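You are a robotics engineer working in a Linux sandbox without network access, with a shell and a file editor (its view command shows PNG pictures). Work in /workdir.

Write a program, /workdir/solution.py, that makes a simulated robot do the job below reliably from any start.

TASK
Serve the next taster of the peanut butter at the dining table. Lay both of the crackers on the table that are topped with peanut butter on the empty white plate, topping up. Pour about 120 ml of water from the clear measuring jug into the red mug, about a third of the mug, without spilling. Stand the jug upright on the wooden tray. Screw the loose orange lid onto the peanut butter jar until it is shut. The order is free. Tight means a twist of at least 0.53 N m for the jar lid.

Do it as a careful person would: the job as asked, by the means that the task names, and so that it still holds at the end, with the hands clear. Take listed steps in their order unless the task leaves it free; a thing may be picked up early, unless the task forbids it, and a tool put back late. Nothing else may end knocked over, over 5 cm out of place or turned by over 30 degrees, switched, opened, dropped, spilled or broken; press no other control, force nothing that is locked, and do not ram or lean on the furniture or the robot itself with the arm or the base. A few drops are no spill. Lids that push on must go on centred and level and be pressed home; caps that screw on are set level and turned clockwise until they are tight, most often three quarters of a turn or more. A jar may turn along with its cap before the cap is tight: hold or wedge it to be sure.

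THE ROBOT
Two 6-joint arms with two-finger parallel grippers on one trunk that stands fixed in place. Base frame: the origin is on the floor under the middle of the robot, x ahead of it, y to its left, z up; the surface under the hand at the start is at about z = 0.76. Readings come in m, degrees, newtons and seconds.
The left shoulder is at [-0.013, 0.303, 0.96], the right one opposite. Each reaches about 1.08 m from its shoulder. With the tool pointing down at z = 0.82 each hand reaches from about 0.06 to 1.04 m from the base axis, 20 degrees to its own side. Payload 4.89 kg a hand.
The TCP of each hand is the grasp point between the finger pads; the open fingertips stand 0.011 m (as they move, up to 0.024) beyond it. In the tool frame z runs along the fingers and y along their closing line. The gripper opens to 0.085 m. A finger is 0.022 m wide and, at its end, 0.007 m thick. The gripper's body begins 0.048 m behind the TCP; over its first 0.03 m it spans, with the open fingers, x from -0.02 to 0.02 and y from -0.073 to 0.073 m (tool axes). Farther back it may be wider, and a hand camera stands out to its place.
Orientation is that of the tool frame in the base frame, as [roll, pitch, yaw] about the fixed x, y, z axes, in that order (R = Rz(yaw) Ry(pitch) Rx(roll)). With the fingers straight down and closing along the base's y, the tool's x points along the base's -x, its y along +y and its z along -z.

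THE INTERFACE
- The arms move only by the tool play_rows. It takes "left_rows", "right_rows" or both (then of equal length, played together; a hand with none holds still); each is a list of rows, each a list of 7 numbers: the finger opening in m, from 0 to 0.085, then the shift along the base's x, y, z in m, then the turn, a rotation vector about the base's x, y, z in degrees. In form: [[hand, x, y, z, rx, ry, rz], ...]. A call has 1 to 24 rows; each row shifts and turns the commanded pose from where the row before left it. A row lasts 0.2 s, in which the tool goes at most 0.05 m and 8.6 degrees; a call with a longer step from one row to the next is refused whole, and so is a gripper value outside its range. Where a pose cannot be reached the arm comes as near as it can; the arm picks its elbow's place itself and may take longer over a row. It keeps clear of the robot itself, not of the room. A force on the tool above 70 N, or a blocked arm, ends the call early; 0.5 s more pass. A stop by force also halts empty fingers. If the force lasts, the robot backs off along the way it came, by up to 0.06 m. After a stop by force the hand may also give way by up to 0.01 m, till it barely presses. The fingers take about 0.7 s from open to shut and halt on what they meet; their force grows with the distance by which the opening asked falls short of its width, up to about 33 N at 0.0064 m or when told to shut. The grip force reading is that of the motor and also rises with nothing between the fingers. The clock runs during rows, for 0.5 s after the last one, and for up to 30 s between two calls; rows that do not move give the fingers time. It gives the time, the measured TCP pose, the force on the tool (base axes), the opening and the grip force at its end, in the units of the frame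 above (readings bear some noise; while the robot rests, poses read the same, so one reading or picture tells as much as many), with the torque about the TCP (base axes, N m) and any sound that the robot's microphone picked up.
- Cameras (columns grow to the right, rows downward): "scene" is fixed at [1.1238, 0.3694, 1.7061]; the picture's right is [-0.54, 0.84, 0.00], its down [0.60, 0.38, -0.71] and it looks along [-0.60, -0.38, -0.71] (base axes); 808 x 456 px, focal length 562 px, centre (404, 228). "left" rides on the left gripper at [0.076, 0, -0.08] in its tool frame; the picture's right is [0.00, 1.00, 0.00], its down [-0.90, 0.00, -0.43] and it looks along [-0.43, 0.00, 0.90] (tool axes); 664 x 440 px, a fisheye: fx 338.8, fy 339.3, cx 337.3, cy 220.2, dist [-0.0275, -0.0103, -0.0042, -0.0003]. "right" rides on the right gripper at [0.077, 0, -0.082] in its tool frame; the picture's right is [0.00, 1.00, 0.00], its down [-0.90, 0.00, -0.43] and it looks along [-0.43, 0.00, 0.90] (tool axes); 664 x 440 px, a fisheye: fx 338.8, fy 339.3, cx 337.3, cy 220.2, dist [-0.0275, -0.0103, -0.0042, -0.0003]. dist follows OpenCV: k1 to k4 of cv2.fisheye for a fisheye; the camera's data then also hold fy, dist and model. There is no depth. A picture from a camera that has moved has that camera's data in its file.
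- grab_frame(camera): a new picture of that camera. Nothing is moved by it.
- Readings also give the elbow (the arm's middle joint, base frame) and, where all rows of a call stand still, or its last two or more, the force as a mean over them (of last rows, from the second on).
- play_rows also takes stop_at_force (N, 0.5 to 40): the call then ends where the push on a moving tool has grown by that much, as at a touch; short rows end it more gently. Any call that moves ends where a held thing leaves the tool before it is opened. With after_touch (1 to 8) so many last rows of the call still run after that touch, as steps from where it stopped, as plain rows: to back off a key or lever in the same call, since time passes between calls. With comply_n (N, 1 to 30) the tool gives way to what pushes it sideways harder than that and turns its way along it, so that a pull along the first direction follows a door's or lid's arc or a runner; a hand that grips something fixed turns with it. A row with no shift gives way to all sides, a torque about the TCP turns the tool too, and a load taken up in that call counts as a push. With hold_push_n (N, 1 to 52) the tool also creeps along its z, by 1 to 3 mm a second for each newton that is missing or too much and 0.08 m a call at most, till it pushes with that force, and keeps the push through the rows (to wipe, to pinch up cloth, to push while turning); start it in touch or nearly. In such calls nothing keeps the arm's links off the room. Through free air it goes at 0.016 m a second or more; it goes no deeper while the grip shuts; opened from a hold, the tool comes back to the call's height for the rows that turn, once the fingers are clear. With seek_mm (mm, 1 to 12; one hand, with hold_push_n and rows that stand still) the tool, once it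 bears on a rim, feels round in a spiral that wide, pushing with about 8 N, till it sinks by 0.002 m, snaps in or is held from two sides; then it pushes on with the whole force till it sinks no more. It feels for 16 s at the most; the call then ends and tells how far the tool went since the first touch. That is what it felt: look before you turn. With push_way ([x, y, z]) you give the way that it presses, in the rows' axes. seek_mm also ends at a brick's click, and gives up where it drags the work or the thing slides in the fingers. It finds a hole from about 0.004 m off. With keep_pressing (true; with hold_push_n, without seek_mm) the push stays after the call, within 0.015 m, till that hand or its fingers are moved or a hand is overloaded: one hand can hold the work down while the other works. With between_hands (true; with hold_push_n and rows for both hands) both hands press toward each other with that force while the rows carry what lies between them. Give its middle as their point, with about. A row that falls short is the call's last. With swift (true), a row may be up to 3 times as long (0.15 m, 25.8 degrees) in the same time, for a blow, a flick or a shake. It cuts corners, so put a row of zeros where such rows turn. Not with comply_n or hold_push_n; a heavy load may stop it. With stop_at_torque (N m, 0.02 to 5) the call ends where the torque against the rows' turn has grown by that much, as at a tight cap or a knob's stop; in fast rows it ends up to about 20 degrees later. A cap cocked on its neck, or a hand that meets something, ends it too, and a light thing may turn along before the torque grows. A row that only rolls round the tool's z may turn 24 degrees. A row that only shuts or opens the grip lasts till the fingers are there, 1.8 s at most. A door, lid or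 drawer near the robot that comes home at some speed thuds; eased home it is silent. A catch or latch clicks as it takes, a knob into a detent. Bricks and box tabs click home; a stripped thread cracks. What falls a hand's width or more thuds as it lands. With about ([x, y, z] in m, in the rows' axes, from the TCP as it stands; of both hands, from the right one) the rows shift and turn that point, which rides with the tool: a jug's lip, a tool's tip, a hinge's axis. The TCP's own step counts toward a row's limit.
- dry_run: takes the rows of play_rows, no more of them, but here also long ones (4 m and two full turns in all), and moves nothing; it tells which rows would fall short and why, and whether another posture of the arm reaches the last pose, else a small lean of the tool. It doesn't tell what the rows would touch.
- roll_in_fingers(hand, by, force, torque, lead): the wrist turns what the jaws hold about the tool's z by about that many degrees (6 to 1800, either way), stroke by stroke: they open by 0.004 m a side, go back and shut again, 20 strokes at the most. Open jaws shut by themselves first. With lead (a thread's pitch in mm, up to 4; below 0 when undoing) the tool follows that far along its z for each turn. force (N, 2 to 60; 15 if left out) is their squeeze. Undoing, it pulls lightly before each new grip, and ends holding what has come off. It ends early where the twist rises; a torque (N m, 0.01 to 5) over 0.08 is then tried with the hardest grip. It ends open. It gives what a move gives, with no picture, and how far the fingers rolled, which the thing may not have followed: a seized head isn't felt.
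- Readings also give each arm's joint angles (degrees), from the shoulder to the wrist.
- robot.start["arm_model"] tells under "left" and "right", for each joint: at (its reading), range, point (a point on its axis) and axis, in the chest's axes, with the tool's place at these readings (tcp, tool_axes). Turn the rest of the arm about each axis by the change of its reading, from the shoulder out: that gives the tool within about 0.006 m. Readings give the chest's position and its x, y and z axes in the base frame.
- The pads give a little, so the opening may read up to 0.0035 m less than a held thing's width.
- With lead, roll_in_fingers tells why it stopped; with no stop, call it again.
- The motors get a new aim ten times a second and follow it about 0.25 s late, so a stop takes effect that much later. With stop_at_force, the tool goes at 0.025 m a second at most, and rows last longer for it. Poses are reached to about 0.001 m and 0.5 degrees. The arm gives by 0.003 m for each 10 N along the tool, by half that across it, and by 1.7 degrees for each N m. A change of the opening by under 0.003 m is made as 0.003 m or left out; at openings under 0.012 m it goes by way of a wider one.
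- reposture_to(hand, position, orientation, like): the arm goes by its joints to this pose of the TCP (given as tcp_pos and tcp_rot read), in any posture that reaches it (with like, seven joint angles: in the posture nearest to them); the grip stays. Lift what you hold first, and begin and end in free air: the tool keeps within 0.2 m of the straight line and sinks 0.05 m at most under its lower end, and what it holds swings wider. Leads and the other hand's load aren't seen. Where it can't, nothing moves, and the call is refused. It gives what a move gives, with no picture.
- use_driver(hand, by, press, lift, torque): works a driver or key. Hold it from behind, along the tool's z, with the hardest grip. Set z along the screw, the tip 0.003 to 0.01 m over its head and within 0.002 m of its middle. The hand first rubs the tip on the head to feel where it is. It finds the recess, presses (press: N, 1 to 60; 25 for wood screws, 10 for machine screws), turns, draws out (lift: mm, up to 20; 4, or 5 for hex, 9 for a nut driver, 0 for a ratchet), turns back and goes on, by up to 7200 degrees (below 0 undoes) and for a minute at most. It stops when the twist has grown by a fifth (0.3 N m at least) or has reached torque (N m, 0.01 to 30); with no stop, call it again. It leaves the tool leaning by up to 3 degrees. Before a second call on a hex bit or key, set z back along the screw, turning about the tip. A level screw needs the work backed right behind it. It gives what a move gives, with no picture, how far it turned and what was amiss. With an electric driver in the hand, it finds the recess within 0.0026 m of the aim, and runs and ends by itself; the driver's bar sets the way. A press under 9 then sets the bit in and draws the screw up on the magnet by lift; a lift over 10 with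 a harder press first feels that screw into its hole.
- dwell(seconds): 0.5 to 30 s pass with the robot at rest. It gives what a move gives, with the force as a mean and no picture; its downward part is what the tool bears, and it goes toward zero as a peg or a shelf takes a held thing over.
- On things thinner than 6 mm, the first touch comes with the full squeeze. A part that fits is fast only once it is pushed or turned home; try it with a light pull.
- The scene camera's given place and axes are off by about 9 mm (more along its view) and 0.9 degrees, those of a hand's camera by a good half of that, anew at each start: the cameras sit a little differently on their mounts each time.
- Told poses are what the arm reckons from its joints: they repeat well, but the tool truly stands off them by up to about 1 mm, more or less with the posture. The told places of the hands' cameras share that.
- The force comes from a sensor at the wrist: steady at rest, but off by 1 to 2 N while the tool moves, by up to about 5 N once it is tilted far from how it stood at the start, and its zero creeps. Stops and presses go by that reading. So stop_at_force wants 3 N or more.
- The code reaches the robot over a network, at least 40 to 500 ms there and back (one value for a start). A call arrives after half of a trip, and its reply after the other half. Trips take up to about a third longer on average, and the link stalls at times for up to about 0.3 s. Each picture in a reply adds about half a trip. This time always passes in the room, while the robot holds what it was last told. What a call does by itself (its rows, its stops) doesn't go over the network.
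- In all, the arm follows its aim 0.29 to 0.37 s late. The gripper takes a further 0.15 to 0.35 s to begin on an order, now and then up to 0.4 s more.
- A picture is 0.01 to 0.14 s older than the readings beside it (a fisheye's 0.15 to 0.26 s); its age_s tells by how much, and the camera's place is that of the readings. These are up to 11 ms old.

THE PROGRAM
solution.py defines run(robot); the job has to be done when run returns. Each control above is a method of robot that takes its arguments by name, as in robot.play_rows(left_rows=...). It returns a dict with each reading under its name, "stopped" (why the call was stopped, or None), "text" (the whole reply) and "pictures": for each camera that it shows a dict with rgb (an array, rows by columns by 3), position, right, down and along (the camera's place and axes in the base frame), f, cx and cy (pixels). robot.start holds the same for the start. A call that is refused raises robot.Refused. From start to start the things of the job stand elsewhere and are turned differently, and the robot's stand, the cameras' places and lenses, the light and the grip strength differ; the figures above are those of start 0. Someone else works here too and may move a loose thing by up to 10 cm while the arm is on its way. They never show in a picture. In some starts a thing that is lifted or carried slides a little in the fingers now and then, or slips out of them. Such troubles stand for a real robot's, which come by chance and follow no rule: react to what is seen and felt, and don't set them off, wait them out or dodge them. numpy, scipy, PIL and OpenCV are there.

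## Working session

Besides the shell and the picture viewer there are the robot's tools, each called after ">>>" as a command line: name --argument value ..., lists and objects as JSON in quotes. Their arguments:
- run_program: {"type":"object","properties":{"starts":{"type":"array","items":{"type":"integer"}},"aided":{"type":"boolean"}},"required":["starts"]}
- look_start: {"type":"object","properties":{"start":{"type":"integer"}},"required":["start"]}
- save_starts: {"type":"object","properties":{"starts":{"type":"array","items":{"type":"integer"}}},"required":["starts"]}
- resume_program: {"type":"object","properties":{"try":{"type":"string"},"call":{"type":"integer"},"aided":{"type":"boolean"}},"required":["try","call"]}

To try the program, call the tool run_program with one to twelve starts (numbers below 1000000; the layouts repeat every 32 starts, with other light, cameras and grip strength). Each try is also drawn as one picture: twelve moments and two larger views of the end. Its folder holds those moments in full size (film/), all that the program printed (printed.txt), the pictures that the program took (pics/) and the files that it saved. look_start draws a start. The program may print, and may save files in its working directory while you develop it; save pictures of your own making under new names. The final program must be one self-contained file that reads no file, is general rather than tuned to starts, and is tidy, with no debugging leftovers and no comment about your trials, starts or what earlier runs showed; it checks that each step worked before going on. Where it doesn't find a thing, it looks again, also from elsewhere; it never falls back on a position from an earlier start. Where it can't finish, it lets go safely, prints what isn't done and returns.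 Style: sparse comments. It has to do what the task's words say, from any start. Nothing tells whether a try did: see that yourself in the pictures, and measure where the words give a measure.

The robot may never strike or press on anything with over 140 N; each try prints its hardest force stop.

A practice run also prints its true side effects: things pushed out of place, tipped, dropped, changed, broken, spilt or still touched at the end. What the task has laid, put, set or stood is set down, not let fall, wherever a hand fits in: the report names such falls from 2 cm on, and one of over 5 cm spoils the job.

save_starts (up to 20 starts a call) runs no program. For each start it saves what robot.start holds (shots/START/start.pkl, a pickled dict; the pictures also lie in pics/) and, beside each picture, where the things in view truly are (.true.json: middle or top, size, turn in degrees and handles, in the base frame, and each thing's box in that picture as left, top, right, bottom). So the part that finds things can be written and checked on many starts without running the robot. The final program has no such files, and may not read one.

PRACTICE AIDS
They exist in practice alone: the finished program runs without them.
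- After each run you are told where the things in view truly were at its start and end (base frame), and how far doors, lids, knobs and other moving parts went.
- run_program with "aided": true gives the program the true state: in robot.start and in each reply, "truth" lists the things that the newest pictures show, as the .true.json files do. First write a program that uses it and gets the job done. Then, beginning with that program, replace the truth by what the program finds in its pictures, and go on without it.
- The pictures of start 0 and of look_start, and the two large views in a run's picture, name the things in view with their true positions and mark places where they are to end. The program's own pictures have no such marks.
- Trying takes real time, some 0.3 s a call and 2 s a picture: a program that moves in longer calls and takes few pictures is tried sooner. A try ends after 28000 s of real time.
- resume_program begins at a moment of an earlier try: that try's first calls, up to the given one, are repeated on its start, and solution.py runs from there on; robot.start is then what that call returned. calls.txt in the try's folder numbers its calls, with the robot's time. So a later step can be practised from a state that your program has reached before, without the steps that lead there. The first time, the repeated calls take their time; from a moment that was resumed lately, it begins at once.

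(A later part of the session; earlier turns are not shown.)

```bash
cd /workdir; cat src/20_view.py src/25_match.py
```

```text
# ---------------------------------------------------------------- cameras

class View:
    """A picture from a hand's fisheye, with the correction of its mount."""

    def __init__(self, picture, mount):
        self.rgb = picture["rgb"]
        self.focal = np.array([picture["f"], picture["fy"]])
        self.centre = np.array([picture["cx"], picture["cy"]])
        self.dist = picture["dist"]
        axes = np.column_stack([picture[key] for key in ("right", "down", "along")])
        self.told = np.array(picture["position"], float), Rotation.from_matrix(axes).as_matrix()
        self.remount(mount)

    def remount(self, mount):
        self.position = self.told[0] + self.told[1] @ mount[:3]
        self.rotation = self.told[1] @ turn(mount[3:])

    @cached_property
    def log(self):
        return np.log(cv2.GaussianBlur(self.rgb.astype(np.float32), (0, 0), 0.6) + 6)

    @cached_property
    def tint(self):
        """Log brightness, red over green and green over blue, all against the white cloth."""
        sample = self.log[self.valid > 0][::7]
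        grey = sample.mean(1)
        log = self.log - np.median(sample[grey >= np.percentile(grey, 70)], 0)
        return np.dstack([log.mean(2), log[..., 0] - log[..., 1], log[..., 1] - log[..., 2]])

    @cached_property
    def edges(self):
        """The structure tensor, in units of the picture's grain."""
        du, dv = (cv2.Sobel(self.log, -1, *order) for order in ((1, 0), (0, 1)))
        tensor = cv2.GaussianBlur(np.dstack([(du * du).mean(2), (du * dv).mean(2), (dv * dv).mean(2)]), (0, 0), 0.8)
        return tensor / (2.25 * np.median((tensor[..., 0] + tensor[..., 2])[self.valid > 0]))

    @cached_property
    def valid(self):
        """The pixels that show neither the fingers nor the black corners."""
        v, u = np.indices(self.rgb.shape[:2])
        valid = (np.hypot(u - self.centre[0], v - self.centre[1]) < 335).astype(np.uint8)
        finger = np.array([[85, 255], [150, 255], [250, 335], [320, 440], [0, 440], [0, 385], [85, 385]])
        for side in (-1, 1):
            cv2.fillPoly(valid, [(finger * [side, 1] + [self.centre[0], 0]).astype(np.int32)], 0)
        return valid

    def bend(self, t):
        return t * np.polyval([*self.dist[::-1], 1], t * t)

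    def project(self, points):
        local = (points - self.position) @ self.rotation
        off = np.hypot(local[..., 0], local[..., 1]) + 1e-9
        angle = np.minimum(np.arctan2(off, local[..., 2]), 1.35)
        return local[..., :2] * (self.bend(angle) / off)[..., None] * self.focal + self.centre

    def sample(self, points, image=None):
        """The log colours (or the image's values) at points, and which of them are in sight."""
        uv = self.project(points).astype(np.float32)
        grid = uv if uv.ndim == 3 else uv.reshape(-1, uv.shape[-2], 2)
        values = cv2.remap(self.log if image is None else image, grid, None, cv2.INTER_LINEAR,
                           borderMode=cv2.BORDER_REPLICATE)
        seen = cv2.remap(self.valid, grid, None, cv2.INTER_NEAREST) > 0
        return values.reshape(uv.shape[:-1] + values.shape[2:]), seen.reshape(uv.shape[:-1])


class Grid:
    """A level raster over a box (x0, x1, y0, y1); rows run along x."""

    def __init__(self, box, cell):
        self.corner, self.cell = np.array([box[0], box[2]]), cell
        self.x, self.y = np.meshgrid(np.arange(box[0], box[1], cell), np.arange(box[2], box[3], cell),
                                     indexing="ij")

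    def points(self, height):
        return np.stack([self.x, self.y, np.full_like(self.x, TABLE + height)], -1)

    def place(self, index):
        return self.corner + np.asarray(index) * self.cell


def cloth_matches(views, grid, reach):
    """Camera rays toward the same bits of the cloth's print, for each pair of views."""
    half, maps, matches = 16, [], []
    for view in views:
        colour, seen = view.sample(grid.points(0))
        grey = colour.mean(2)
        pale = (grey > np.percentile(grey[seen], 80) - 0.6) & (np.ptp(colour, axis=2) < 0.45)
        usable = (cv2.blur(pale.astype(np.float32), (61, 61)) > 0.55) & ndimage.binary_erosion(seen, iterations=half + 6)
        maps.append((cv2.GaussianBlur(grey, (0, 0), 1) - cv2.GaussianBlur(grey, (0, 0), 6), usable))

    def apex(a, b, c):
        return 0.5 * (a - c) / (a - 2 * b + c - 1e-9)

    def ray(view, index):
        return (at_height(grid.place(index), 0) - view.position) @ view.rotation

    wide = half + reach
    for i, (first, first_usable) in enumerate(maps):
        for j, (second, second_usable) in enumerate(maps[:i]):
            mask = np.zeros(first.shape, np.uint8)
            mask[wide:-wide, wide:-wide] = (first_usable & second_usable)[wide:-wide, wide:-wide]
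            corners = cv2.goodFeaturesToTrack(np.clip(first, -0.15, 0.15), 120, 0.01, 14, mask=mask, blockSize=13)
            for c, r in [] if corners is None else corners.reshape(-1, 2).astype(int):
                score = cv2.matchTemplate(second[r - wide:r + wide + 1, c - wide:c + wide + 1],
                                          first[r - half:r + half + 1, c - half:c + half + 1], cv2.TM_CCOEFF_NORMED)
                y, x = np.unravel_index(score.argmax(), score.shape)
                if score[y, x] > 0.85 and min(x, y) > 0 and max(x, y) < 2 * reach:
                    there = (r + y - reach + apex(*score[y - 1:y + 2, x]), c + x - reach + apex(*score[y, x - 1:x + 2]))
                    matches.append((i, j, ray(views[i], (r, c)), ray(views[j], there)))
    return matches


def calibrate(views, box):
    """The mount correction (shift, turn) with which all views agree about the cloth."""
    grid, scale = Grid(box, 0.001), np.array([1e-3] * 3 + [1] * 3)
    places, axes = (np.array([view.told[k] for view in views]) for k in (0, 1))
    mount = np.zeros(6)

    def hits(x, which, rays):
        eye = places[which] + axes[which] @ (x[:3] * 1e-3)
        way = np.einsum("nij,nj->ni", axes[which], rays @ turn(x[3:]).T)
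        return eye[:, :2] + way[:, :2] * (TABLE - eye[:, 2:]) / way[:, 2:]

    for reach, widths in ((26, (8, 4, 2, 1, 0.5)), (4, (0.5, 0.4, 0.4))):
        matches = cloth_matches(views, grid, reach)
        if len(matches) < 20:
            raise Trouble("too little of the cloth was seen to check the camera")
        i, j, first, second = (np.array(part) for part in zip(*matches))

        def misses(x):
            return 1e3 * (hits(x, i, first) - hits(x, j, second))

        x = mount / scale
        for width in widths:
            weight = 1 / np.hypot(width, np.linalg.norm(misses(x), axis=1, keepdims=True))
            x = least_squares(lambda x: np.r_[(misses(x) * weight).ravel(), x / [8, 8, 8, 1, 1, 1]], x).x
        mount = x * scale
        for view in views:
            view.remount(mount)
    return mount


# ---------------------------------------------------------------- matching

def quadratic(tensor, a, b):
    return (tensor[..., 0] * a[..., 0] * b[..., 0] + tensor[..., 2] * a[..., 1] * b[..., 1]
            + tensor[..., 1] * (a[..., 0] * b[..., 1] + a[..., 1] * b[..., 0]))


def circle(radius, height, span=360):
    return radius * heading(np.arange(-span / 2, span / 2 + 1, 5)) + height * UP


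def polygon(corners, height, closed=True):
    corners = np.array(corners + corners[:closed], float)
    steps = np.linspace(0, len(corners) - 1, 12 * (len(corners) - 1) + 1)
    return np.column_stack([np.interp(steps, range(len(corners)), c) for c in corners.T] + [0 * steps + height])


def rectangle(length, width, height):
    return polygon([(a * length / 2, b * width / 2) for a, b in ((1, 1), (-1, 1), (-1, -1), (1, -1))], height)


class Outline:
    """The edges of a thing in its own frame, given as level paths."""

    def __init__(self, *paths):
        self.points = np.vstack([(path[1:] + path[:-1]) / 2 for path in paths])
        tangents = np.vstack([np.diff(path, axis=0) for path in paths])
        self.tangents = tangents / np.linalg.norm(tangents, axis=1, keepdims=True)

    def match(self, views, position, rotation):
        """How well edges run along the outline, up to 1; poses may come stacked."""
        turned = np.swapaxes(rotation, -1, -2)
        points = self.points @ turned + np.asarray(position)[..., None, :]
        total, count = 0.0, 0.0
        for view in views:
            tensor, seen = view.sample(points, view.edges)
            way = view.project(points + 1e-3 * self.tangents @ turned) - view.project(points)
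            energy = tensor[..., 0] + tensor[..., 2]
            across = energy - 2 * quadratic(tensor, way, way) / ((way * way).sum(-1) + 1e-9)
            total, count = total + (seen * across / (energy + 1)).sum(-1), count + seen.sum(-1)
        return total / np.maximum(count, 0.6 * len(self.points))


def climb(score, start, steps):
    """The nearby maximum of score."""
    simplex = np.vstack([np.zeros(len(steps)), np.eye(len(steps))])
    best = minimize(lambda x: -score(start + x * steps), simplex[0], method="Nelder-Mead",
                    options=dict(initial_simplex=simplex, xatol=0.03, fatol=1e-3))
    return start + best.x * steps


def ramp(value, low, high):
    return np.clip((value - low) / (high - low), 0, 1)


def tan(tint):
    return ramp(tint[..., 2], 0.2, 0.4) * ramp(tint[..., 1], 0.1, 0.2) * ramp(tint[..., 1], 0.9, 0.7)


def red(tint):
    return ramp(tint[..., 1] - tint[..., 2], 0.3, 0.6)


def black(tint):
    return ramp(tint[..., 0], -1.0, -1.4) * ramp(tint[..., 1], 0.25, 0.15)


class Overlay:
    """Several views laid over each other on a level grid, at any height."""

    def __init__(self, views, box, cell=0.002):
        self.views, self.grid, self.fields = views, Grid(box, cell), {}

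    def mean(self, height, layer, measure):
        points, total, count = self.grid.points(height), 0.0, 0.25
        for view in self.views:
            values, seen = view.sample(points, getattr(view, layer))
            offset = view.position - points
            seen &= offset[..., 2] > 0.7 * np.hypot(offset[..., 0], offset[..., 1])
            total, count = total + seen * measure(values, view), count + seen
        return total / count

    def field(self, height):
        """The direction of the edges as a doubled angle."""
        def direction(tensor, view):
            a, b = np.gradient(view.project(self.grid.points(height)).astype(np.float32), axis=(0, 1))
            xx, xy, yy = quadratic(tensor, a, a), quadratic(tensor, a, b), quadratic(tensor, b, b)
            return (xx - yy + 2j * xy) / (xx + yy + (a * a + b * b).sum(-1) / 2 + 1e-9)

        if height not in self.fields:
            self.fields[height] = self.mean(height, "edges", direction)
        return self.fields[height]

    def spread(self, image, kernel):
        return cv2.filter2D(image.astype(np.float32), -1, kernel.astype(np.float32), borderType=cv2.BORDER_CONSTANT)

    def edges(self, path, yaw=0.0):
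        """For each place, how well edges follow this path laid around it."""
        outline = Outline(path @ turn(yaw * UP).T)
        cells = np.rint(outline.points[:, :2] / self.grid.cell).astype(int)
        reach = np.abs(cells).max()
        kernel = np.zeros((2 * reach + 1,) * 2, complex)
        np.add.at(kernel, tuple((cells + reach).T), -(outline.tangents @ [1, 1j, 0]) ** 2 / len(cells))
        field = self.field(path[0, 2])
        return self.spread(field.real, kernel.real) + self.spread(field.imag, kernel.imag)

    def share(self, colour, height, outer, inner=0.0):
        """For each place, how much of the disc or ring around it has this colour."""
        reach = int(outer / self.grid.cell)
        radius = np.hypot(*np.indices((2 * reach + 1,) * 2) - reach) * self.grid.cell
        kernel = (inner <= radius) & (radius <= outer)
        return self.spread(self.mean(height, "tint", lambda tint, _: colour(tint)), kernel / kernel.sum())

    def peaks(self, score, count, gap):
        score, found = score.copy(), []
        for _ in range(count):
            index = np.unravel_index(score.argmax(), score.shape)
            place = at_height(self.grid.place(index), 0)
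            found.append((float(score[index]), place))
            score[np.hypot(self.grid.x - place[0], self.grid.y - place[1]) < gap] = -9
        return found
```

```bash
cd /workdir; cat src/30_find.py
```

```text
# ---------------------------------------------------------------- things

def around(place, reach):
    return place[0] - reach, place[0] + reach, place[1] - reach, place[1] + reach


class Thing:
    """Something on the table; its position is the middle of its foot.

    Each kind has a radius and a top, the zone in which it is sought, a rating of places that is
    believed from `sure` on, and an outline. Those that are carried also have grasps, the opening
    with which they are taken, their span between the fingers, and the way back to a hover.
    """
    period = 0          # the turn after which it looks the same, 0 if round
    cell = 0.002
    opening, squeeze, pace = OPEN, 0.0, 0.6

    def __init__(self, position, rating=0.0):
        self.position, self.yaw, self.rating = position, 0.0, rating

    @property
    def pose(self):
        return standing(self.position, self.yaw)

    @property
    def posts(self):
        return [(*self.position[:2], self.radius, TABLE + self.top)]

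    def foot(self, grasp):
        """Balls round its foot, in the frame of the tool that holds it."""
        ring = (circle(self.radius - 0.004, 0.004)[:-1:6] - grasp.position) @ grasp.rotation
        return [(*point, 0.004) for point in ring]

    @classmethod
    def find(cls, views, box, count=1, away_from=()):
        """The most likely things of this kind whose middles lie in the box."""
        pad = cls.radius + 0.035
        overlay = Overlay(views, np.add(box, [-pad, pad, -pad, pad]), cls.cell)
        rating, x, y = cls.rate(overlay), overlay.grid.x, overlay.grid.y
        rating[(x < box[0]) | (x > box[1]) | (y < box[2]) | (y > box[3])] = 0
        for place in away_from:
            rating[np.hypot(x - place[0], y - place[1]) < cls.radius] = 0
        return [cls(place, value).fit(views) for value, place in overlay.peaks(rating, count, cls.radius)
                if value > cls.sure]

    def fit(self, views):
        x = np.r_[self.position[:2], 0]
        if self.period:
            yaws = np.arange(0, self.period, 2.0)
            x[2] = yaws[self.outline.match(views, self.position, turn(yaws[:, None] * UP)).argmax()]
        x = climb(lambda x: self.outline.match(views, *standing(x, x[2])), x, np.array([0.002, 0.002, 2.0]))
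        self.position, self.yaw = at_height(x, 0), x[2] if self.period else 0.0
        return self


class Cracker(Thing):
    name, radius, top, period, cell = "cracker", 0.038, 0.016, 90, 0.0015
    zone, sure = (0.35, 0.9, -0.68, 0.0), 0.22
    opening, squeeze, span, hover = 0.072, 0.048, 0.053, 0.1
    edge = rectangle(0.053, 0.053, 0.003)
    outline = Outline(edge)

    @classmethod
    def rate(cls, overlay):
        square = np.max([overlay.edges(cls.edge, yaw) for yaw in range(0, 90, 6)], 0)
        topping = overlay.share(tan, 0.01, 0.015) - overlay.share(tan, 0.004, 0.036, 0.026)
        return square * ramp(topping, 0, 0.6)

    @staticmethod
    def grasps():
        """The lowest corners of the shut fingertips just reach the table."""
        for yaw in range(0, 360, 90):
            for lean in (0, -10, 10, -20, 20):
                R = downward(yaw, lean)
                tip = R @ [0, 0, 0.0206]
                yield Pose(-tip + 0.011 * abs(R[2, 0]) * UP + 0.006 * np.sign(R[2, 0].round(3)) * heading(yaw), R)


class Lid(Thing):
    name, radius, top = "lid", 0.0365, 0.018
    zone, sure = (0.3, 0.92, -0.55, 0.1), 0.4
    span, hover = 0.072, 0.1
    outline = Outline(circle(0.035, 0.018), circle(0.035, 0.003))
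    held = Outline(circle(0.0361, 0.0178), circle(0.0361, 0.0003, 110))    # seen from its x axis

    @staticmethod
    def rate(overlay):
        return overlay.edges(circle(0.0355, 0.018)) * ramp(overlay.share(tan, 0.018, 0.036, 0.031), 0.1, 0.45)

    def fit(self, views):
        super().fit(views)
        face = np.vstack([circle(r, self.top) for r in (0.008, 0.015, 0.022)]) + self.position
        tints = np.vstack([tint[seen] for tint, seen in (view.sample(face, view.tint) for view in views)])
        self.top_up = np.median(tints[:, 2]) > 0.55
        return self

    @staticmethod
    def grasps():
        return (Pose(0.0195 * UP, downward(yaw)) for yaw in range(0, 360, 30))


class Jar(Thing):
    name, radius, top = "jar", 0.0365, 0.1
    zone, sure = (0.3, 0.98, -0.65, 0.05), 0.35
    span, hover = 0.0705, 0.1
    outline = Outline(circle(0.0317, 0.095), circle(0.0313, 0.084), circle(0.0348, 0.073))
    level = 0.066       # the height at which it is taken

    @staticmethod
    def rate(overlay):
        rings = (overlay.edges(circle(0.0317, 0.095)) + overlay.edges(circle(0.0348, 0.073))) / 2
        return rings * ramp(overlay.share(tan, 0.08, 0.022) - overlay.share(tan, 0.08, 0.07, 0.05), 0.1, 0.5)

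    def grasps(self):
        return (Pose(self.level * UP, downward(yaw, lean)) for yaw in range(0, 360, 30) for lean in (0, -15, 15))


class ShutJar(Jar):
    level = 0.085
    outline = Outline(circle(0.036, 0.099))

    @staticmethod
    def rate(overlay):
        return overlay.edges(circle(0.036, 0.099)) * ramp(overlay.share(tan, 0.099, 0.03), 0.3, 0.6)


class Plate(Thing):
    name, radius, top = "plate", 0.1, 0.02
    zone, sure = (0.45, 0.87, -0.3, 0.2), 0.17
    floor = 0.006
    outline = Outline(circle(0.0995, 0.018))

    @staticmethod
    def rate(overlay):
        return overlay.edges(circle(0.0995, 0.018)) * ramp(overlay.share(tan, 0.015, 0.08), 0.4, 0.2)


class Tray(Thing):
    name, radius, top, period, cell = "tray", 0.2, 0.062, 180, 0.004
    zone, sure = (0.2, 0.62, 0.15, 0.62), 0.25
    floor = 0.0085
    edge = rectangle(0.335, 0.24, 0.045)
    outline = Outline(*(polygon([(-0.16, y), (0.16, y)], 0.042, closed=False) for y in (-0.124, -0.115, 0.115, 0.124)),
                      *(polygon([(x, -0.1), (x, 0.1)], 0.057, closed=False) for x in (-0.169, -0.16, 0.16, 0.169)))

    @classmethod
    def rate(cls, overlay):
        sides = np.max([overlay.edges(cls.edge, yaw) for yaw in range(0, 180, 3)], 0)
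        return sides * ramp(overlay.share(tan, 0.01, 0.1), 0.3, 0.6)


class Cruet(Thing):
    """The cruet stand marks the row of tall things at the table's end."""
    name, radius = "cruet stand", 0.082
    zone, sure = (0.45, 0.95, -0.85, -0.45), 0.2
    outline = Outline(circle(0.08, 0.01))
    row = [(0, 0, 0.082, 0.14), (0, 0, 0.045, 0.235), (-0.04, -0.11, 0.06, 0.27), (-0.24, -0.05, 0.115, 0.17),
           (-0.24, -0.02, 0.06, 0.235), (-0.255, -0.16, 0.14, 0.415), (0.215, -0.06, 0.145, 0.37)]

    @property
    def posts(self):
        return np.add(self.row, [*self.position[:2], 0, TABLE]).tolist()

    @staticmethod
    def rate(overlay):
        dark = overlay.share(black, 0.01, 0.078, 0.06) - overlay.share(black, 0.01, 0.11, 0.09)
        return overlay.edges(circle(0.08, 0.01)) * ramp(dark, 0, 0.2)


class Vessel(Thing):
    """Its bore widens by `taper` from `base` at the table; the water shows as a step in `contrast`."""

    @classmethod
    def bore(cls, height):
        return cls.base + cls.taper * height

    def water(self, views):
        """The millilitres in it, from the water line on its wall."""
        levels, ways = np.arange(0.012, self.top - 0.015, 0.00025), heading(np.arange(0, 360, 3.0))
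        line = self.position + levels[:, None, None] * UP + self.bore(levels)[:, None, None] * ways
        total = count = 0
        for view in views:
            at_mouth = line + (view.position - line) * (TABLE + self.top - line[..., 2:]) / (view.position - line)[..., 2:]
            (outer, seen), (inner, _) = (view.sample(line + side * 0.001 * ways, view.tint) for side in (1, -1))
            seen &= np.linalg.norm((at_mouth - self.position)[..., :2], axis=-1) < self.bore(self.top) - 0.002
            total, count = total + (seen * np.tanh((outer - inner) @ self.contrast)).sum(1), count + seen.sum(1)
        step = ndimage.gaussian_filter1d(total / np.maximum(count, 60), 2)
        self.level, self.step = levels[step.argmax()], step.max()
        if step.max() < 0.15:
            return None
        return 1e6 * np.pi * (self.bore((self.level + self.floor) / 2) - 0.0003) ** 2 * (self.level - self.floor)


class Mug(Vessel):
    name, radius, top = "red mug", 0.075, 0.095
    zone, sure = (0.18, 0.65, -0.2, 0.35), 0.25
    base, taper, floor, contrast = 0.032, 0.045, 0.006, np.array([0, 6, 6])
    outline = Outline(circle(0.0375, 0.0935))

    @staticmethod
    def rate(overlay):
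        colour = ramp(overlay.share(red, 0.07, 0.06, 0.036), 0.01, 0.05) * ramp(overlay.share(tan, 0.08, 0.022), 0.5, 0.3)
        return overlay.edges(circle(0.0375, 0.0935)) * colour


class Jug(Vessel):
    """Its x axis points to the spout."""
    name, radius, top, period = "jug", 0.06, 0.145, 360
    zone, sure = (0.2, 0.62, -0.5, 0.1), 0.28
    opening, span, hover, pace = 0.07, 0.048, 0.08, 0.35
    base, taper, floor, contrast = 0.0479, 0.068, 0.0035, np.array([4, 4, 0])
    lip = np.array([0.0715, 0, 0.145])
    spout = 0.012 * np.exp(-(np.arange(-180, 181, 5) / 17) ** 2)
    outline = Outline(circle(0.0585 + spout[:, None], 0.146),
                      *(polygon([(-0.064, y), (-0.087, y)], 0.135, closed=False) for y in (-0.0112, 0.0112)))

    @classmethod
    def rate(cls, overlay):
        water = np.max([overlay.edges(circle(cls.bore(h), h)) for h in np.arange(0.028, 0.11, 0.007)], 0)
        return np.sqrt(np.maximum(water, 0) * np.maximum(overlay.edges(circle(0.0585, 0.146)), 0))

    @staticmethod
    def grasps():
        """One finger inside the wall, the other behind the handle."""
        return (Pose(np.array([-0.079, 0, 0.12]), frame(heading(0, -86.5), heading(yaw))) for yaw in (90, -90))

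    @classmethod
    def tilt_for(cls, millilitres):
        """The tilt at which no more than so much stays in."""
        tilts, x, z = np.arange(5.0, 88.0), np.arange(-0.06, 0.06, 5e-4)[:, None], np.arange(cls.floor, cls.top, 5e-4)
        slices = 0.5 * np.sqrt(np.maximum(cls.bore(z) ** 2 - x ** 2, 0))
        head = 0.0055   # the water stands this high over the lip when the flow dies down
        kept = [slices[(z - cls.lip[2]) * np.cos(t) - (x - cls.lip[0]) * np.sin(t) < head].sum() for t in np.radians(tilts)]
        return np.interp(-millilitres, np.negative(kept), tilts)
```

```bash
cd /workdir; cat src/40_table.py src/50_job.py
```

```text
# ---------------------------------------------------------------- handling

# Lookouts and resting places of the hands: x, y, height over the table, yaw of the camera.
SURVEY = {
    "right": [(0.76, -0.36, 0.42, 180), (0.55, -0.42, 0.42, 180), (0.6, -0.35, 0.28, 270), (0.36, -0.22, 0.4, 180),
              (0.68, -0.1, 0.34, 150), (0.6, -0.22, 0.2, 70)],
    "left": [(0.38, 0.4, 0.42, 180), (0.56, 0.3, 0.36, 90), (0.56, 0.05, 0.2, 20), (0.36, 0.05, 0.4, 180),
             (0.4, -0.12, 0.3, 265), (0.62, -0.02, 0.32, 190)],
}
REST = {"right": (0.62, -0.42, 0.44, 180), "left": (0.38, 0.4, 0.4, 180)}
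CLOTH = {"right": (0.3, 0.92, -0.58, 0.15), "left": (0.22, 0.85, -0.4, 0.35)}
BARE = (0.3, 0.56, -0.43, 0.2)      # only things of the job stand here
STAND = (-4.83, 0.0, 5.0, TABLE + 0.04)


def lookout(entry):
    return overhead(entry[:2], *entry[2:])


def best(options, rate, what):
    """The option that rates highest; a rating of None rules it out."""
    rated = [(rating, option) for option in options if (rating := rate(option)) is not None]
    if not rated:
        raise OutOfReach(f"there is no way to {what}")
    return max(rated, key=lambda pair: pair[0])[1]


class Table:
    """What is known about the table, and the ways to look at, take and set down its things."""

    def __init__(self, robot):
        readings = dict(robot.start)
        self.left, self.right = Hand(robot, "left", readings), Hand(robot, "right", readings)
        self.things, self.views = [], []

    def other(self, hand):
        return self.left if hand is self.right else self.right

    # Moving

    def gap(self, hand, angles, opening=None, load=(), skip=()):
        """How near the hand comes to anything at these joint angles."""
        skip = (*skip, self.left.load, self.right.load)
        posts = [STAND] + [post for thing in self.things if thing not in skip for post in thing.posts]
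        return min(clearance(hand.chain.balls(q, opening or hand.opening, load), posts) for q in angles)

    def comfort(self, hand, way, near, **about):
        """Rates the close poses `near`, reached by `way`, by room and ease; None rules them out."""
        lead = hand.plan([*way, near[0]])
        angles = lead and hand.chain.trace(near, lead[-1])
        if not angles or (gap := self.gap(hand, angles, **about)) < -0.004:
            return None
        margin = min(hand.chain.margin(q) for q in angles)
        return 1000 * min(gap, 0.03) + 0.4 * min(margin, 25) - 0.02 * np.abs(angles[0] - hand.joints).max()

    def go(self, hand, goal, still=1):
        """Goes to a pose over whatever is in the way; a load stays as low as is safe."""
        start, pace = hand.pose, hand.load.pace if hand.load else 1.0
        load = hand.load.foot(hand.grasp) if hand.load else ()
        lowest = hand.grasp.position[2] + 0.03 if hand.load else 0.12
        if apart(start.position, goal.position) < 0.02 and Line(start, goal).steps(1, 10) < 1:
            hand.move(goal, pace, still)
            return
        choice = None
        for height in np.arange(lowest, 0.45, 0.015):
            up, over = (pose.raised(max(height - pose.height, 0)) for pose in (start, goal))
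            rise = hand.plan([up])
            across = rise and hand.plan([over], rise[-1])
            if across:
                gap = self.gap(hand, across, load=load)
                if choice is None or gap > choice[0]:
                    choice = gap, up, over
                if gap > 0.009:
                    break
        if choice is None or choice[0] < -0.004:
            raise OutOfReach(f"the {hand.side} arm has no clear way to {np.round(goal.position, 2)}")
        if choice[1].height > start.height + 0.003:
            hand.move(choice[1], pace, still=0)
        if choice[2].height > goal.height + 0.003:
            hand.move(choice[2], pace, still=0)
        hand.move(goal, pace, still)

    def resting(self, hand):
        return Line(hand.pose, lookout(REST[hand.side])).steps(0.03, 10) < 1

    def rest(self, hand):
        if not self.resting(hand):
            self.go(hand, lookout(REST[hand.side]), still=0)

    def employ(self, hand):
        """Gets the other arm out of this one's way."""
        self.rest(self.other(hand))
        return hand

    # Looking

    def looks(self, hand, poses):
        views = []
        for pose in poses:
            if hand.plan([pose]):
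                self.go(hand, pose, still=0)
                views.append(hand.look())
        return views

    def survey(self, hand, shift=0.0):
        self.employ(hand)
        views = self.looks(hand, [lookout(np.add(entry, [shift, shift, 0, 500 * shift])) for entry in SURVEY[hand.side]])
        hand.mount = calibrate(views, CLOTH[hand.side])
        return views

    def seek(self, kind, count=1):
        """Finds things of a kind in the survey, which is taken anew from elsewhere if need be."""
        for shift in (0.04, -0.04, None):
            found = kind.find(self.views, kind.zone, count)
            if len(found) == count:
                self.things += found
                return found
            if shift:
                self.views = self.survey(self.left, shift) + self.survey(self.right, shift)
        raise Trouble(f"the {kind.name} was not found")

    def update(self, thing, views, reach=0.13):
        """Finds a thing again near where it was; returns how far off that was, or None."""
        twins = [twin.position for twin in self.things if twin is not thing and twin.name == thing.name]
        found = thing.find(views, around(thing.position, reach), 2, twins)
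        if not found:
            return None
        seen = max(found, key=lambda seen: seen.rating - 1.5 * apart(seen.position, thing.position))
        off = apart(seen.position, thing.position)
        vars(thing).update(vars(seen))
        return off

    def confirm(self, hand, thing):
        """Whether a thing is about where it was believed to be; if not, it is sought from higher up."""
        off = self.update(thing, [hand.look()])
        if off is not None:
            return off < 0.012
        views, yaw = [], hand.yaw
        for turned, reach in ((0, 0.15), (70, 0.2), (-70, 0.25), (180, 0.35)):
            place = thing.position + 0.06 * unit(at_height(hand.chain.points[0], 0) - thing.position)
            views += self.looks(hand, [overhead(place, 0.28 + 0.5 * thing.top, yaw + turned)])
            if views and self.update(thing, views, reach) is not None:
                return False
        raise Trouble(f"the {thing.name} is no longer to be seen")

    def settle(self, hand, thing, viewpoint):
        """Goes to viewpoint() until the thing is seen from there where it was expected."""
        for _ in range(4):
            self.go(hand, viewpoint(), still=0)
            if self.confirm(hand, thing):
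                return
        raise Trouble(f"the {thing.name} could not be pinned down")

    def gauge(self, hand, vessel):
        """Looks into a vessel from four sides; returns the millilitres in it, or None."""
        for _ in range(3):
            self.settle(hand, vessel, lambda: overhead(vessel.position, 0.225, 190))
            views = self.looks(hand, [overhead(vessel.position, 0.225, yaw) for yaw in (280, 190, 100, 10)])
            if vessel.outline.match(views[-1:], *vessel.pose) > vessel.sure:
                return vessel.fit(views).water(views)
        raise Trouble(f"the {vessel.name} could not be measured")

    def check_hold(self, hand, outline):
        """Corrects the grasp for a slide of the load between the pads."""
        view, tool, held = hand.look(), hand.pose, hand.grasp.inverse

        def slid(x):
            return Pose(np.array([x[0], 0, x[1]]) / 1000, turn([0, x[2], 0])) @ held

        def score(x):
            return outline.match([view], *(tool @ slid(x))) - 2e-4 * np.dot(x, x)

        steps = np.arange(-10, 11, 2.5)
        start = max(np.stack(np.meshgrid(steps, steps, steps), -1).reshape(-1, 3), key=score)
        hand.grasp = slid(climb(score, start, np.ones(3))).inverse

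    # Taking and setting down

    def choose_grasp(self, hand, thing, then=None):
        """The roomiest grasp; then(grasp, hover) rates what is to be done with it."""
        def rate(grasp):
            tool = thing.pose @ grasp
            hover = tool.backed(thing.hover)
            here = self.comfort(hand, [], [hover, tool.backed(0.04), tool], opening=thing.opening, skip=[thing])
            later = 0.0 if here is None or then is None else then(grasp, hover)
            if here is not None and later is not None:
                return here + later - 0.3 * np.linalg.norm(swing_and_yaw(tool.rotation)[0])

        return best(thing.grasps(), rate, f"take the {thing.name} with the {hand.side} hand")

    def take(self, hand, thing, then=None):
        self.employ(hand)
        if hand.opening != thing.opening:
            hand.grip(thing.opening)
        self.settle(hand, thing, lambda: (thing.pose @ self.choose_grasp(hand, thing, then)).backed(thing.hover))
        grasp = self.choose_grasp(hand, thing, then)
        tool = thing.pose @ grasp
        self.go(hand, tool.backed(thing.hover), still=0)
        if isinstance(thing, Cracker):
            # The open fingertips feel for the table; as they shut they reach 5 mm farther.
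            hand.approach(tool.raised(0.008))
            if not hand.feel(0.02, 3):
                raise Trouble("the table was not felt beside the cracker")
            hand.move(Pose(at_height(tool.position, hand.pose.height + 0.0053), tool.rotation))
        else:
            hand.approach(tool)
        if abs(hand.grip(thing.squeeze) - thing.span) > 0.004:
            raise Trouble(f"the {thing.name} is not squarely between the fingers")
        hand.load, hand.grasp = thing, grasp
        hand.move(hand.pose.raised(0.03), pace=0.2)

    def set_down(self, hand, pose):
        """Lowers the load until it stands at about this pose, lets go and draws back."""
        thing, tool = hand.load, pose @ hand.grasp
        self.go(hand, tool.raised(0.015))
        if not hand.feel(0.045, 3 if isinstance(thing, Cracker) else 5):
            raise Trouble(f"nothing was felt under the {thing.name}")
        if hand.pose.height > tool.height + 0.012:
            hand.move(hand.pose.raised(0.02), pace=0.2)
            raise Trouble(f"something is under the {thing.name}")
        hand.release(min(thing.opening, 0.064) if isinstance(thing, Cracker) else thing.opening)
        hand.move(hand.pose.backed(thing.hover), pace=0.5, still=0)

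    def free_place(self, thing, near, rate=lambda place: 0.0):
        """A bare spot for a thing, about as near as can be."""
        posts = [STAND] + [post for other in self.things if other is not thing for post in other.posts]

        def rating(place):
            room = clearance([(*place, thing.radius)], posts)
            if room > 0.02 and (extra := rate(place)) is not None:
                return 1000 * min(room, 0.075) - 60 * apart(place, near) + extra

        places = sorted(Grid(BARE, 0.04).points(0).reshape(-1, 3), key=lambda place: apart(place, near))
        return best(places[:60], rating, f"set the {thing.name} down")

    def put_aside(self, hand, near):
        thing = hand.load

        def rate(place, yaw):
            tool = standing(place, yaw) @ hand.grasp
            rating = self.comfort(hand, [], [tool.raised(0.05), tool])
            return rating and rating - 0.1 * abs(wrap(yaw - thing.yaw))

        place = self.free_place(thing, near, lambda place: hand.plan([overhead(place, 0.15, 180)]) and 0.0)
        yaw = best(thing.yaw + np.arange(0, 360, 30), lambda yaw: rate(place, yaw), f"set the {thing.name} down")
        self.set_down(hand, standing(place, yaw))

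    def bring_to_left(self, thing, then=None):
        """The right hand passes on what the left cannot take where it is."""
        try:
            self.choose_grasp(self.left, thing, then)
        except OutOfReach:
            self.take(self.right, thing)
            self.put_aside(self.right, (0.38, -0.14))

    def withdraw(self, hand):
        if not hand.load and hand.opening < 0.06:
            hand.release(min(max(hand.width + 0.015, 0.07), OPEN))
        if not hand.load and not self.resting(hand):
            hand.move(hand.pose.backed(0.03), pace=0.3, still=0)
            hand.move(hand.pose.raised(np.clip(0.2 - hand.pose.height, 0.01, 0.11)), pace=0.5, still=0)

    def recover(self):
        """After a trouble: both hands come free, and what they carry is set down."""
        loaded = [(hand, hand.load.position) for hand in (self.right, self.left) if hand.load]
        self.withdraw(self.left)
        if not self.resting(self.right):
            self.rest(self.left)
            self.withdraw(self.right)
        for hand, place in loaded:
            self.put_aside(self.employ(hand), place)


# ---------------------------------------------------------------- the job

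SERVING = 120       # millilitres
TIGHT = 0.85        # newton metres


class Water:
    AZIMUTHS = range(40, 146, 15)   # the ways in which the spout may point

    def __init__(self, table):
        self.table, self.hand = table, table.left
        (self.jug,), (self.mug,), (self.tray,) = (table.seek(kind) for kind in (Jug, Mug, Tray))
        self.served, self.unmeasured, self.stock, self.last_tilt = 0.0, False, None, None

    def do(self):
        self.table.employ(self.hand)
        for _ in range(4):
            if self.unmeasured:
                self.measure_mug()
            if self.served > SERVING - 15:
                break
            self.take_jug()
            self.pour()
            self.stand_jug()
        if not self.jug_on_tray():
            self.take_jug()
            self.stand_jug()
        if abs(self.served - SERVING) > 25:
            return f"the mug holds about {self.served:.0f} ml"

    def pouring(self, azimuth, tilt):
        """The jug's pose; as it tips, its lip comes forward and down over the middle of the mug."""
        away = max(1 - tilt / 48, 0)
        R = turn(azimuth * UP) @ turn([0, tilt, 0])
        lip = at_height(self.mug.position, 0.125 + 0.06 * away) - (0.005 + 0.08 * away) * heading(azimuth)
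        return Pose(lip - R @ Jug.lip, R)

    def rate_pour(self, azimuth, grasp, way=()):
        poses = [self.pouring(azimuth, tilt) @ grasp for tilt in range(0, 73, 12)]
        rating = self.table.comfort(self.hand, way, poses, load=self.jug.foot(grasp), skip=[self.mug, self.jug])
        return rating and rating - 0.2 * abs(azimuth - 85)

    def choose_azimuth(self):
        return best(self.AZIMUTHS, lambda azimuth: self.rate_pour(azimuth, self.hand.grasp), "pour")

    def take_jug(self):
        def then(grasp, hover):
            ratings = [self.rate_pour(azimuth, grasp, [hover]) for azimuth in self.AZIMUTHS]
            return max(filter(None, ratings), default=None)

        table, jug = self.table, self.jug
        table.bring_to_left(jug, then)
        if self.stock is None:
            self.stock = table.gauge(table.employ(self.hand), jug)
        if self.stock is None:
            raise Trouble("the water in the jug was not seen")
        table.take(self.hand, jug, then)

    def pour(self):
        table, hand = self.table, self.hand

        def peering():
            azimuth = self.choose_azimuth()
            tool = self.pouring(azimuth, 0) @ hand.grasp
            return Pose(tool.position + 0.07 * heading(azimuth) - 0.076 * tool.rotation[:, 0] + 0.07 * UP, tool.rotation)

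        table.settle(hand, self.mug, peering)
        azimuth = self.choose_azimuth()
        table.go(hand, self.pouring(azimuth, 0) @ hand.grasp)
        table.check_hold(hand, Jug.outline)
        hand.move(self.pouring(azimuth, 0) @ hand.grasp)
        tilt = Jug.tilt_for(self.stock - SERVING)
        if self.last_tilt:
            tilt = self.last_tilt + tilt - Jug.tilt_for(self.stock - self.served)
        onset = max(Jug.tilt_for(self.stock - self.served) - 9, 30)
        self.last_tilt, self.unmeasured = tilt, True
        print("stock", self.stock, "tilt", tilt, "azimuth", azimuth)
        try:
            self.tip(azimuth, onset)
            self.tip(azimuth, tilt)
            hand.wait(12)
        finally:
            if hand.load:
                self.tip(azimuth, onset)
                hand.wait(1)
                self.tip(azimuth, 0)

    def tip(self, azimuth, tilt):
        hand = self.hand
        axis = (hand.pose @ hand.grasp.inverse).rotation[:, 2]
        now = np.degrees(np.arctan2(axis @ heading(azimuth), axis[2]))
        hand.sweep(lambda s: self.pouring(azimuth, now + s * (tilt - now)) @ hand.grasp, abs(tilt - now) / 3 + 0.1)

    def stand_jug(self):
        table, hand = self.table, self.hand

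        def stance(yaw):
            return standing(self.tray.position + 0.02 * heading(yaw), yaw, Tray.floor)

        def rate(yaw):
            tool = stance(yaw) @ hand.grasp
            rating = table.comfort(hand, [], [tool.raised(0.11), tool], skip=[self.tray])
            room = min(apart(tool.position, hand.chain.points[0]), 0.36)
            return rating and rating + 200 * room - 0.05 * abs(wrap(yaw - self.jug.yaw))

        def above():
            self.tray_yaw = best(range(0, 360, 20), rate, "stand the jug on the tray")
            return (stance(self.tray_yaw) @ hand.grasp).raised(0.11)

        table.settle(hand, self.tray, above)
        table.set_down(hand, stance(self.tray_yaw))

    def measure_mug(self):
        served = self.table.gauge(self.hand, self.mug)
        print("served", served, self.mug.level, self.mug.step)
        self.served, self.unmeasured = SERVING if served is None else served, False

    def jug_on_tray(self):
        x, y, _ = (self.tray.pose.inverse @ self.jug.pose).position
        return abs(x) < 0.11 and abs(y) < 0.065


class Crackers:
    def __init__(self, table, jar):
        self.table, self.hand, self.jar = table, table.right, jar
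        self.crackers, (self.plate,) = table.seek(Cracker, 2), table.seek(Plate)

    def do(self):
        self.table.employ(self.hand)
        for _ in range(4):
            waiting = [cracker for cracker in self.crackers if not self.on_plate(cracker)]
            if not waiting:
                return None
            self.lay(min(waiting, key=lambda cracker: apart(cracker.position, self.plate.position)))
        raise Trouble("a cracker does not stay on the plate")

    def on_plate(self, cracker):
        return apart(cracker.position, self.plate.position) < 0.065

    def choose_place(self, cracker, grasp):
        """Side by side, with the fingers across the line between the two."""
        laid = [other for other in self.crackers if other is not cracker and self.on_plate(other)]
        if laid:
            side = azimuth_of(self.plate.position - laid[0].position)
            distance = max(0.07 - apart(self.plate.position, laid[0].position), 0.02)
            sides = [side]
        else:
            distance, sides = 0.035, range(0, 360, 30)
        reach = azimuth_of(self.plate.position - self.hand.chain.points[0])
        options = [standing(self.plate.position + distance * heading(side), side + flip - azimuth_of(grasp.rotation[:, 0]),
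                            Plate.floor) for side in sides for flip in (0, 180)]

        def rate(pose):
            tool = pose @ grasp
            rating = self.table.comfort(self.hand, [], [tool.raised(0.05), tool], skip=[self.plate, *self.crackers])
            return rating and rating + 100 * (pose.position - self.plate.position) @ heading(reach)

        return best(options, rate, "reach the plate")

    def lay(self, cracker):
        table, hand = self.table, self.hand
        table.take(hand, cracker)
        table.settle(hand, self.plate, lambda: (self.choose_place(cracker, hand.grasp) @ hand.grasp).raised(0.035))
        table.set_down(hand, self.choose_place(cracker, hand.grasp))
        table.confirm(hand, cracker)


class Closing:
    """The jar is brought to where one hand can hold it while the other screws the lid on."""

    def __init__(self, table):
        self.table, self.left, self.right = table, table.left, table.right
        (self.jar,), (self.lid,) = table.seek(Jar), table.seek(Lid)
        self.home, self.bench, self.tight = None, None, False

    def holding(self, place, azimuth=110):
        """The holder's poses: above the jar, behind it, and round it."""
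        hold = Pose(at_height(place, 0.036) - 0.005 * heading(azimuth), frame(heading(azimuth, -18), UP))
        return hold.backed(0.05).raised(0.1), hold.backed(0.035), hold

    def bring_jar(self):
        table, hand, jar = self.table, self.right, self.jar
        if self.bench is not None:
            return
        table.take(hand, jar)
        self.home = self.home or jar.pose
        low = [thing for thing in table.things if isinstance(thing, (Cracker, Lid, Jar))]

        def rate(place):
            if hand.plan([standing(place, jar.yaw) @ hand.grasp]):
                return table.comfort(hand, [], self.holding(place), skip=low)

        bench = table.free_place(jar, (0.42, -0.15), rate)
        table.set_down(hand, standing(bench, jar.yaw))
        self.bench = bench

    def do(self):
        if not self.tight:
            self.bring_jar()
            if not isinstance(self.jar, ShutJar):
                self.fetch_lid()
                self.hold_jar()
                self.seat_lid()
            else:
                self.hold_jar()
            self.screw()
            self.let_go()
        self.return_jar()

    def fetch_lid(self):
        table, lid = self.table, self.lid
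        if not lid.top_up:
            self.take_lid(self.right)
            if not lid.top_up:
                return self.hand_over()
            table.put_aside(self.right, (0.45, -0.1))
        table.bring_to_left(lid)
        self.take_lid(self.left)

    def take_lid(self, hand):
        self.table.take(hand, self.lid)
        hand.grasp = Pose(hand.grasp.position, downward(0))

    def hand_over(self):
        """The right hand holds the lid out top first and the left takes it from that side."""
        table, left, right, lid = self.table, self.left, self.right, self.lid

        def offering(place):
            return [Pose(at_height(place, 0.24), frame(heading(*way), UP)) for way in ((135, -30), (115, 20))]

        def rate(place):
            halfway, offer = offering(place)
            rating = table.comfort(right, [halfway], [offer, offer.backed(0.06)])
            return rating and rating - 60 * apart(place, (0.45, -0.15))

        halfway, offer = offering(best([(x, y) for x in (0.4, 0.45, 0.5) for y in (-0.15, -0.1, -0.05, 0)], rate,
                                       "hand the lid over"))
        table.go(right, Pose(halfway.position, right.pose.rotation), still=0)
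        right.move(halfway, still=0)
        right.move(offer, pace=0.6)
        table.check_hold(right, Lid.held)
        top = right.pose @ right.grasp.inverse
        inward = top.rotation[:, 2]
        closing = right.pose.rotation[:, 1]
        meet = Pose(top.position - 0.0005 * inward, frame(inward, -closing * np.sign(closing[0])))
        left.grip(OPEN)
        table.go(left, Pose(meet.backed(0.1).raised(0.1).position, frame(-UP, meet.rotation[:, 0])), still=0)
        left.move(meet.backed(0.1))
        left.look()
        left.move(meet.backed(0.035), pace=0.5, still=0)
        left.approach(meet)
        if abs(left.grip(0) - lid.span) > 0.004:
            left.release()
            left.move(meet.backed(0.1))
            raise Trouble("the left hand missed the lid")
        right.release()
        lid.top_up, left.load, left.grasp = True, lid, Pose(0.0185 * UP, downward(0))
        right.move(right.pose.backed(0.06), pace=0.5, still=0)
        left.move(left.pose.backed(0.06), pace=0.5, still=0)

    def hold_jar(self):
        table, left, right, jar = self.table, self.left, self.right, self.jar
        table.go(left, overhead(jar.position + [0, 0.17, 0], 0.24, 155), still=0)
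        right.grip(OPEN)
        above, behind, hold = self.holding(jar.position)
        right.move(above)
        if table.update(jar, [right.look()], 0.03) is None:
            self.bench = None
            raise Trouble("the jar is not where it was stood")
        above, behind, hold = self.holding(jar.position)
        right.move(behind, pace=0.5, still=0)
        right.approach(hold)
        if abs(right.grip(0) - jar.span) > 0.004:
            raise Trouble("the jar is not squarely between the fingers")

    def seat_lid(self):
        table, left, jar = self.table, self.left, self.jar
        table.go(left, overhead(jar.position - 0.06 * heading(150), 0.2, 150))
        if table.update(jar, [left.look()], 0.015) is None:
            raise Trouble("the jar's neck was not seen")
        table.check_hold(left, Lid.held)
        seated = standing(jar.position, 150 - azimuth_of(left.grasp.rotation[:, 0]), 0.084) @ left.grasp
        left.move(seated.raised(0.03), pace=0.5, still=0)
        left.move(seated.raised(0.02), pace=0.2)
        self.right.look()
        if not left.feel(0.03, 4):
            raise Trouble("the lid did not meet the jar")
        print("lid touch", left.pose.height - seated.height)
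        if left.pose.height > seated.height + 0.004:
            left.play([[0] * 7] * 3, hold_push_n=8, seek_mm=6)
            print("lid sought", left.pose.height - seated.height)
        if abs(left.pose.height - seated.height) > 0.004:
            left.move(seated.raised(0.03), pace=0.3)
            raise Trouble("the lid does not sit on the neck")
        centre = (left.pose @ left.grasp.inverse).position
        left.release()
        shut = ShutJar(at_height(centre, 0))
        shut.yaw = jar.yaw
        table.things = [thing for thing in table.things if thing not in (jar, self.lid)] + [shut]
        self.jar = shut
        self.right.look()

    def screw(self):
        left, right, turned = self.left, self.right, 0.0
        if apart(left.pose.position, self.jar.position) > 0.02:
            left.grip(OPEN)
            self.table.go(left, overhead(self.jar.position, 0.14, 150))
            left.approach(overhead(self.jar.position, 0.102, 150))
        for _ in range(10):
            left.move(overhead(self.jar.position, 0.102, 150))
            if abs(left.grip(0) - Lid.span) > 0.004:
                raise Trouble("the lid is not squarely between the fingers")
            left.wait()
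            free, start = left.read("moment")[2], left.yaw
            stopped = left.play([[0, 0, 0, 0, 0, 0, -3]] * 24, hold_push_n=6, stop_at_torque=0.25)
            while stopped and wrap(start - left.yaw) < 85:
                left.wait()
                twist = left.read("moment")[2] - free
                print("  twist", round(twist, 2), round(turned + wrap(start - left.yaw), 1), left.pose.height)
                if twist > TIGHT:
                    self.tight = True
                    break
                left.play([[0, 0, 0, 0, 0, 0, -np.clip(3 * (TIGHT - twist), 0.7, 2.5)]])
            turned += wrap(start - left.yaw)
            left.release()
            if self.tight:
                right.look()
                return
        raise Trouble("the lid does not come tight")

    def let_go(self):
        left, right = self.left, self.right
        left.move(left.pose.raised(0.1), pace=0.5, still=0)
        self.table.rest(left)
        right.release()
        right.move(right.pose.backed(0.035), pace=0.3, still=0)
        right.move(right.pose.backed(0.015).raised(0.14), pace=0.6, still=0)

    def return_jar(self):
        table, hand, jar = self.table, self.right, self.jar
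        if apart(jar.position, self.home.position) < 0.015:
            return

        def then(grasp, hover):
            tool = self.home @ grasp
            return table.comfort(hand, [hover], [tool.raised(0.04), tool, tool.backed(jar.hover)], skip=[jar])

        table.take(hand, jar, then)
        table.set_down(hand, self.home)
        table.confirm(hand, jar)


def attempt(table, step, refused, tries=4):
    """Runs a step until it works; returns what is left amiss, if anything."""
    for _ in range(tries):
        try:
            return step()
        except (Trouble, refused) as trouble:
            amiss = str(trouble)
            print("Trouble:", amiss)
        try:
            table.recover()
        except (Trouble, refused) as trouble:
            print("Trouble:", trouble)
    return amiss


def run(robot):
    table = Table(robot)
    table.views = table.survey(table.right) + table.survey(table.left)
    table.seek(Cruet)
    water, closing = Water(table), Closing(table)
    crackers = Crackers(table, closing)
    for what, step in (("water", water.do), ("jar", closing.bring_jar), ("crackers", crackers.do), ("lid", closing.do)):
        amiss = attempt(table, step, robot.Refused)
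        if amiss:
            print(f"Not done: {what}: {amiss}")
    table.rest(table.right)
    table.rest(table.left)
```

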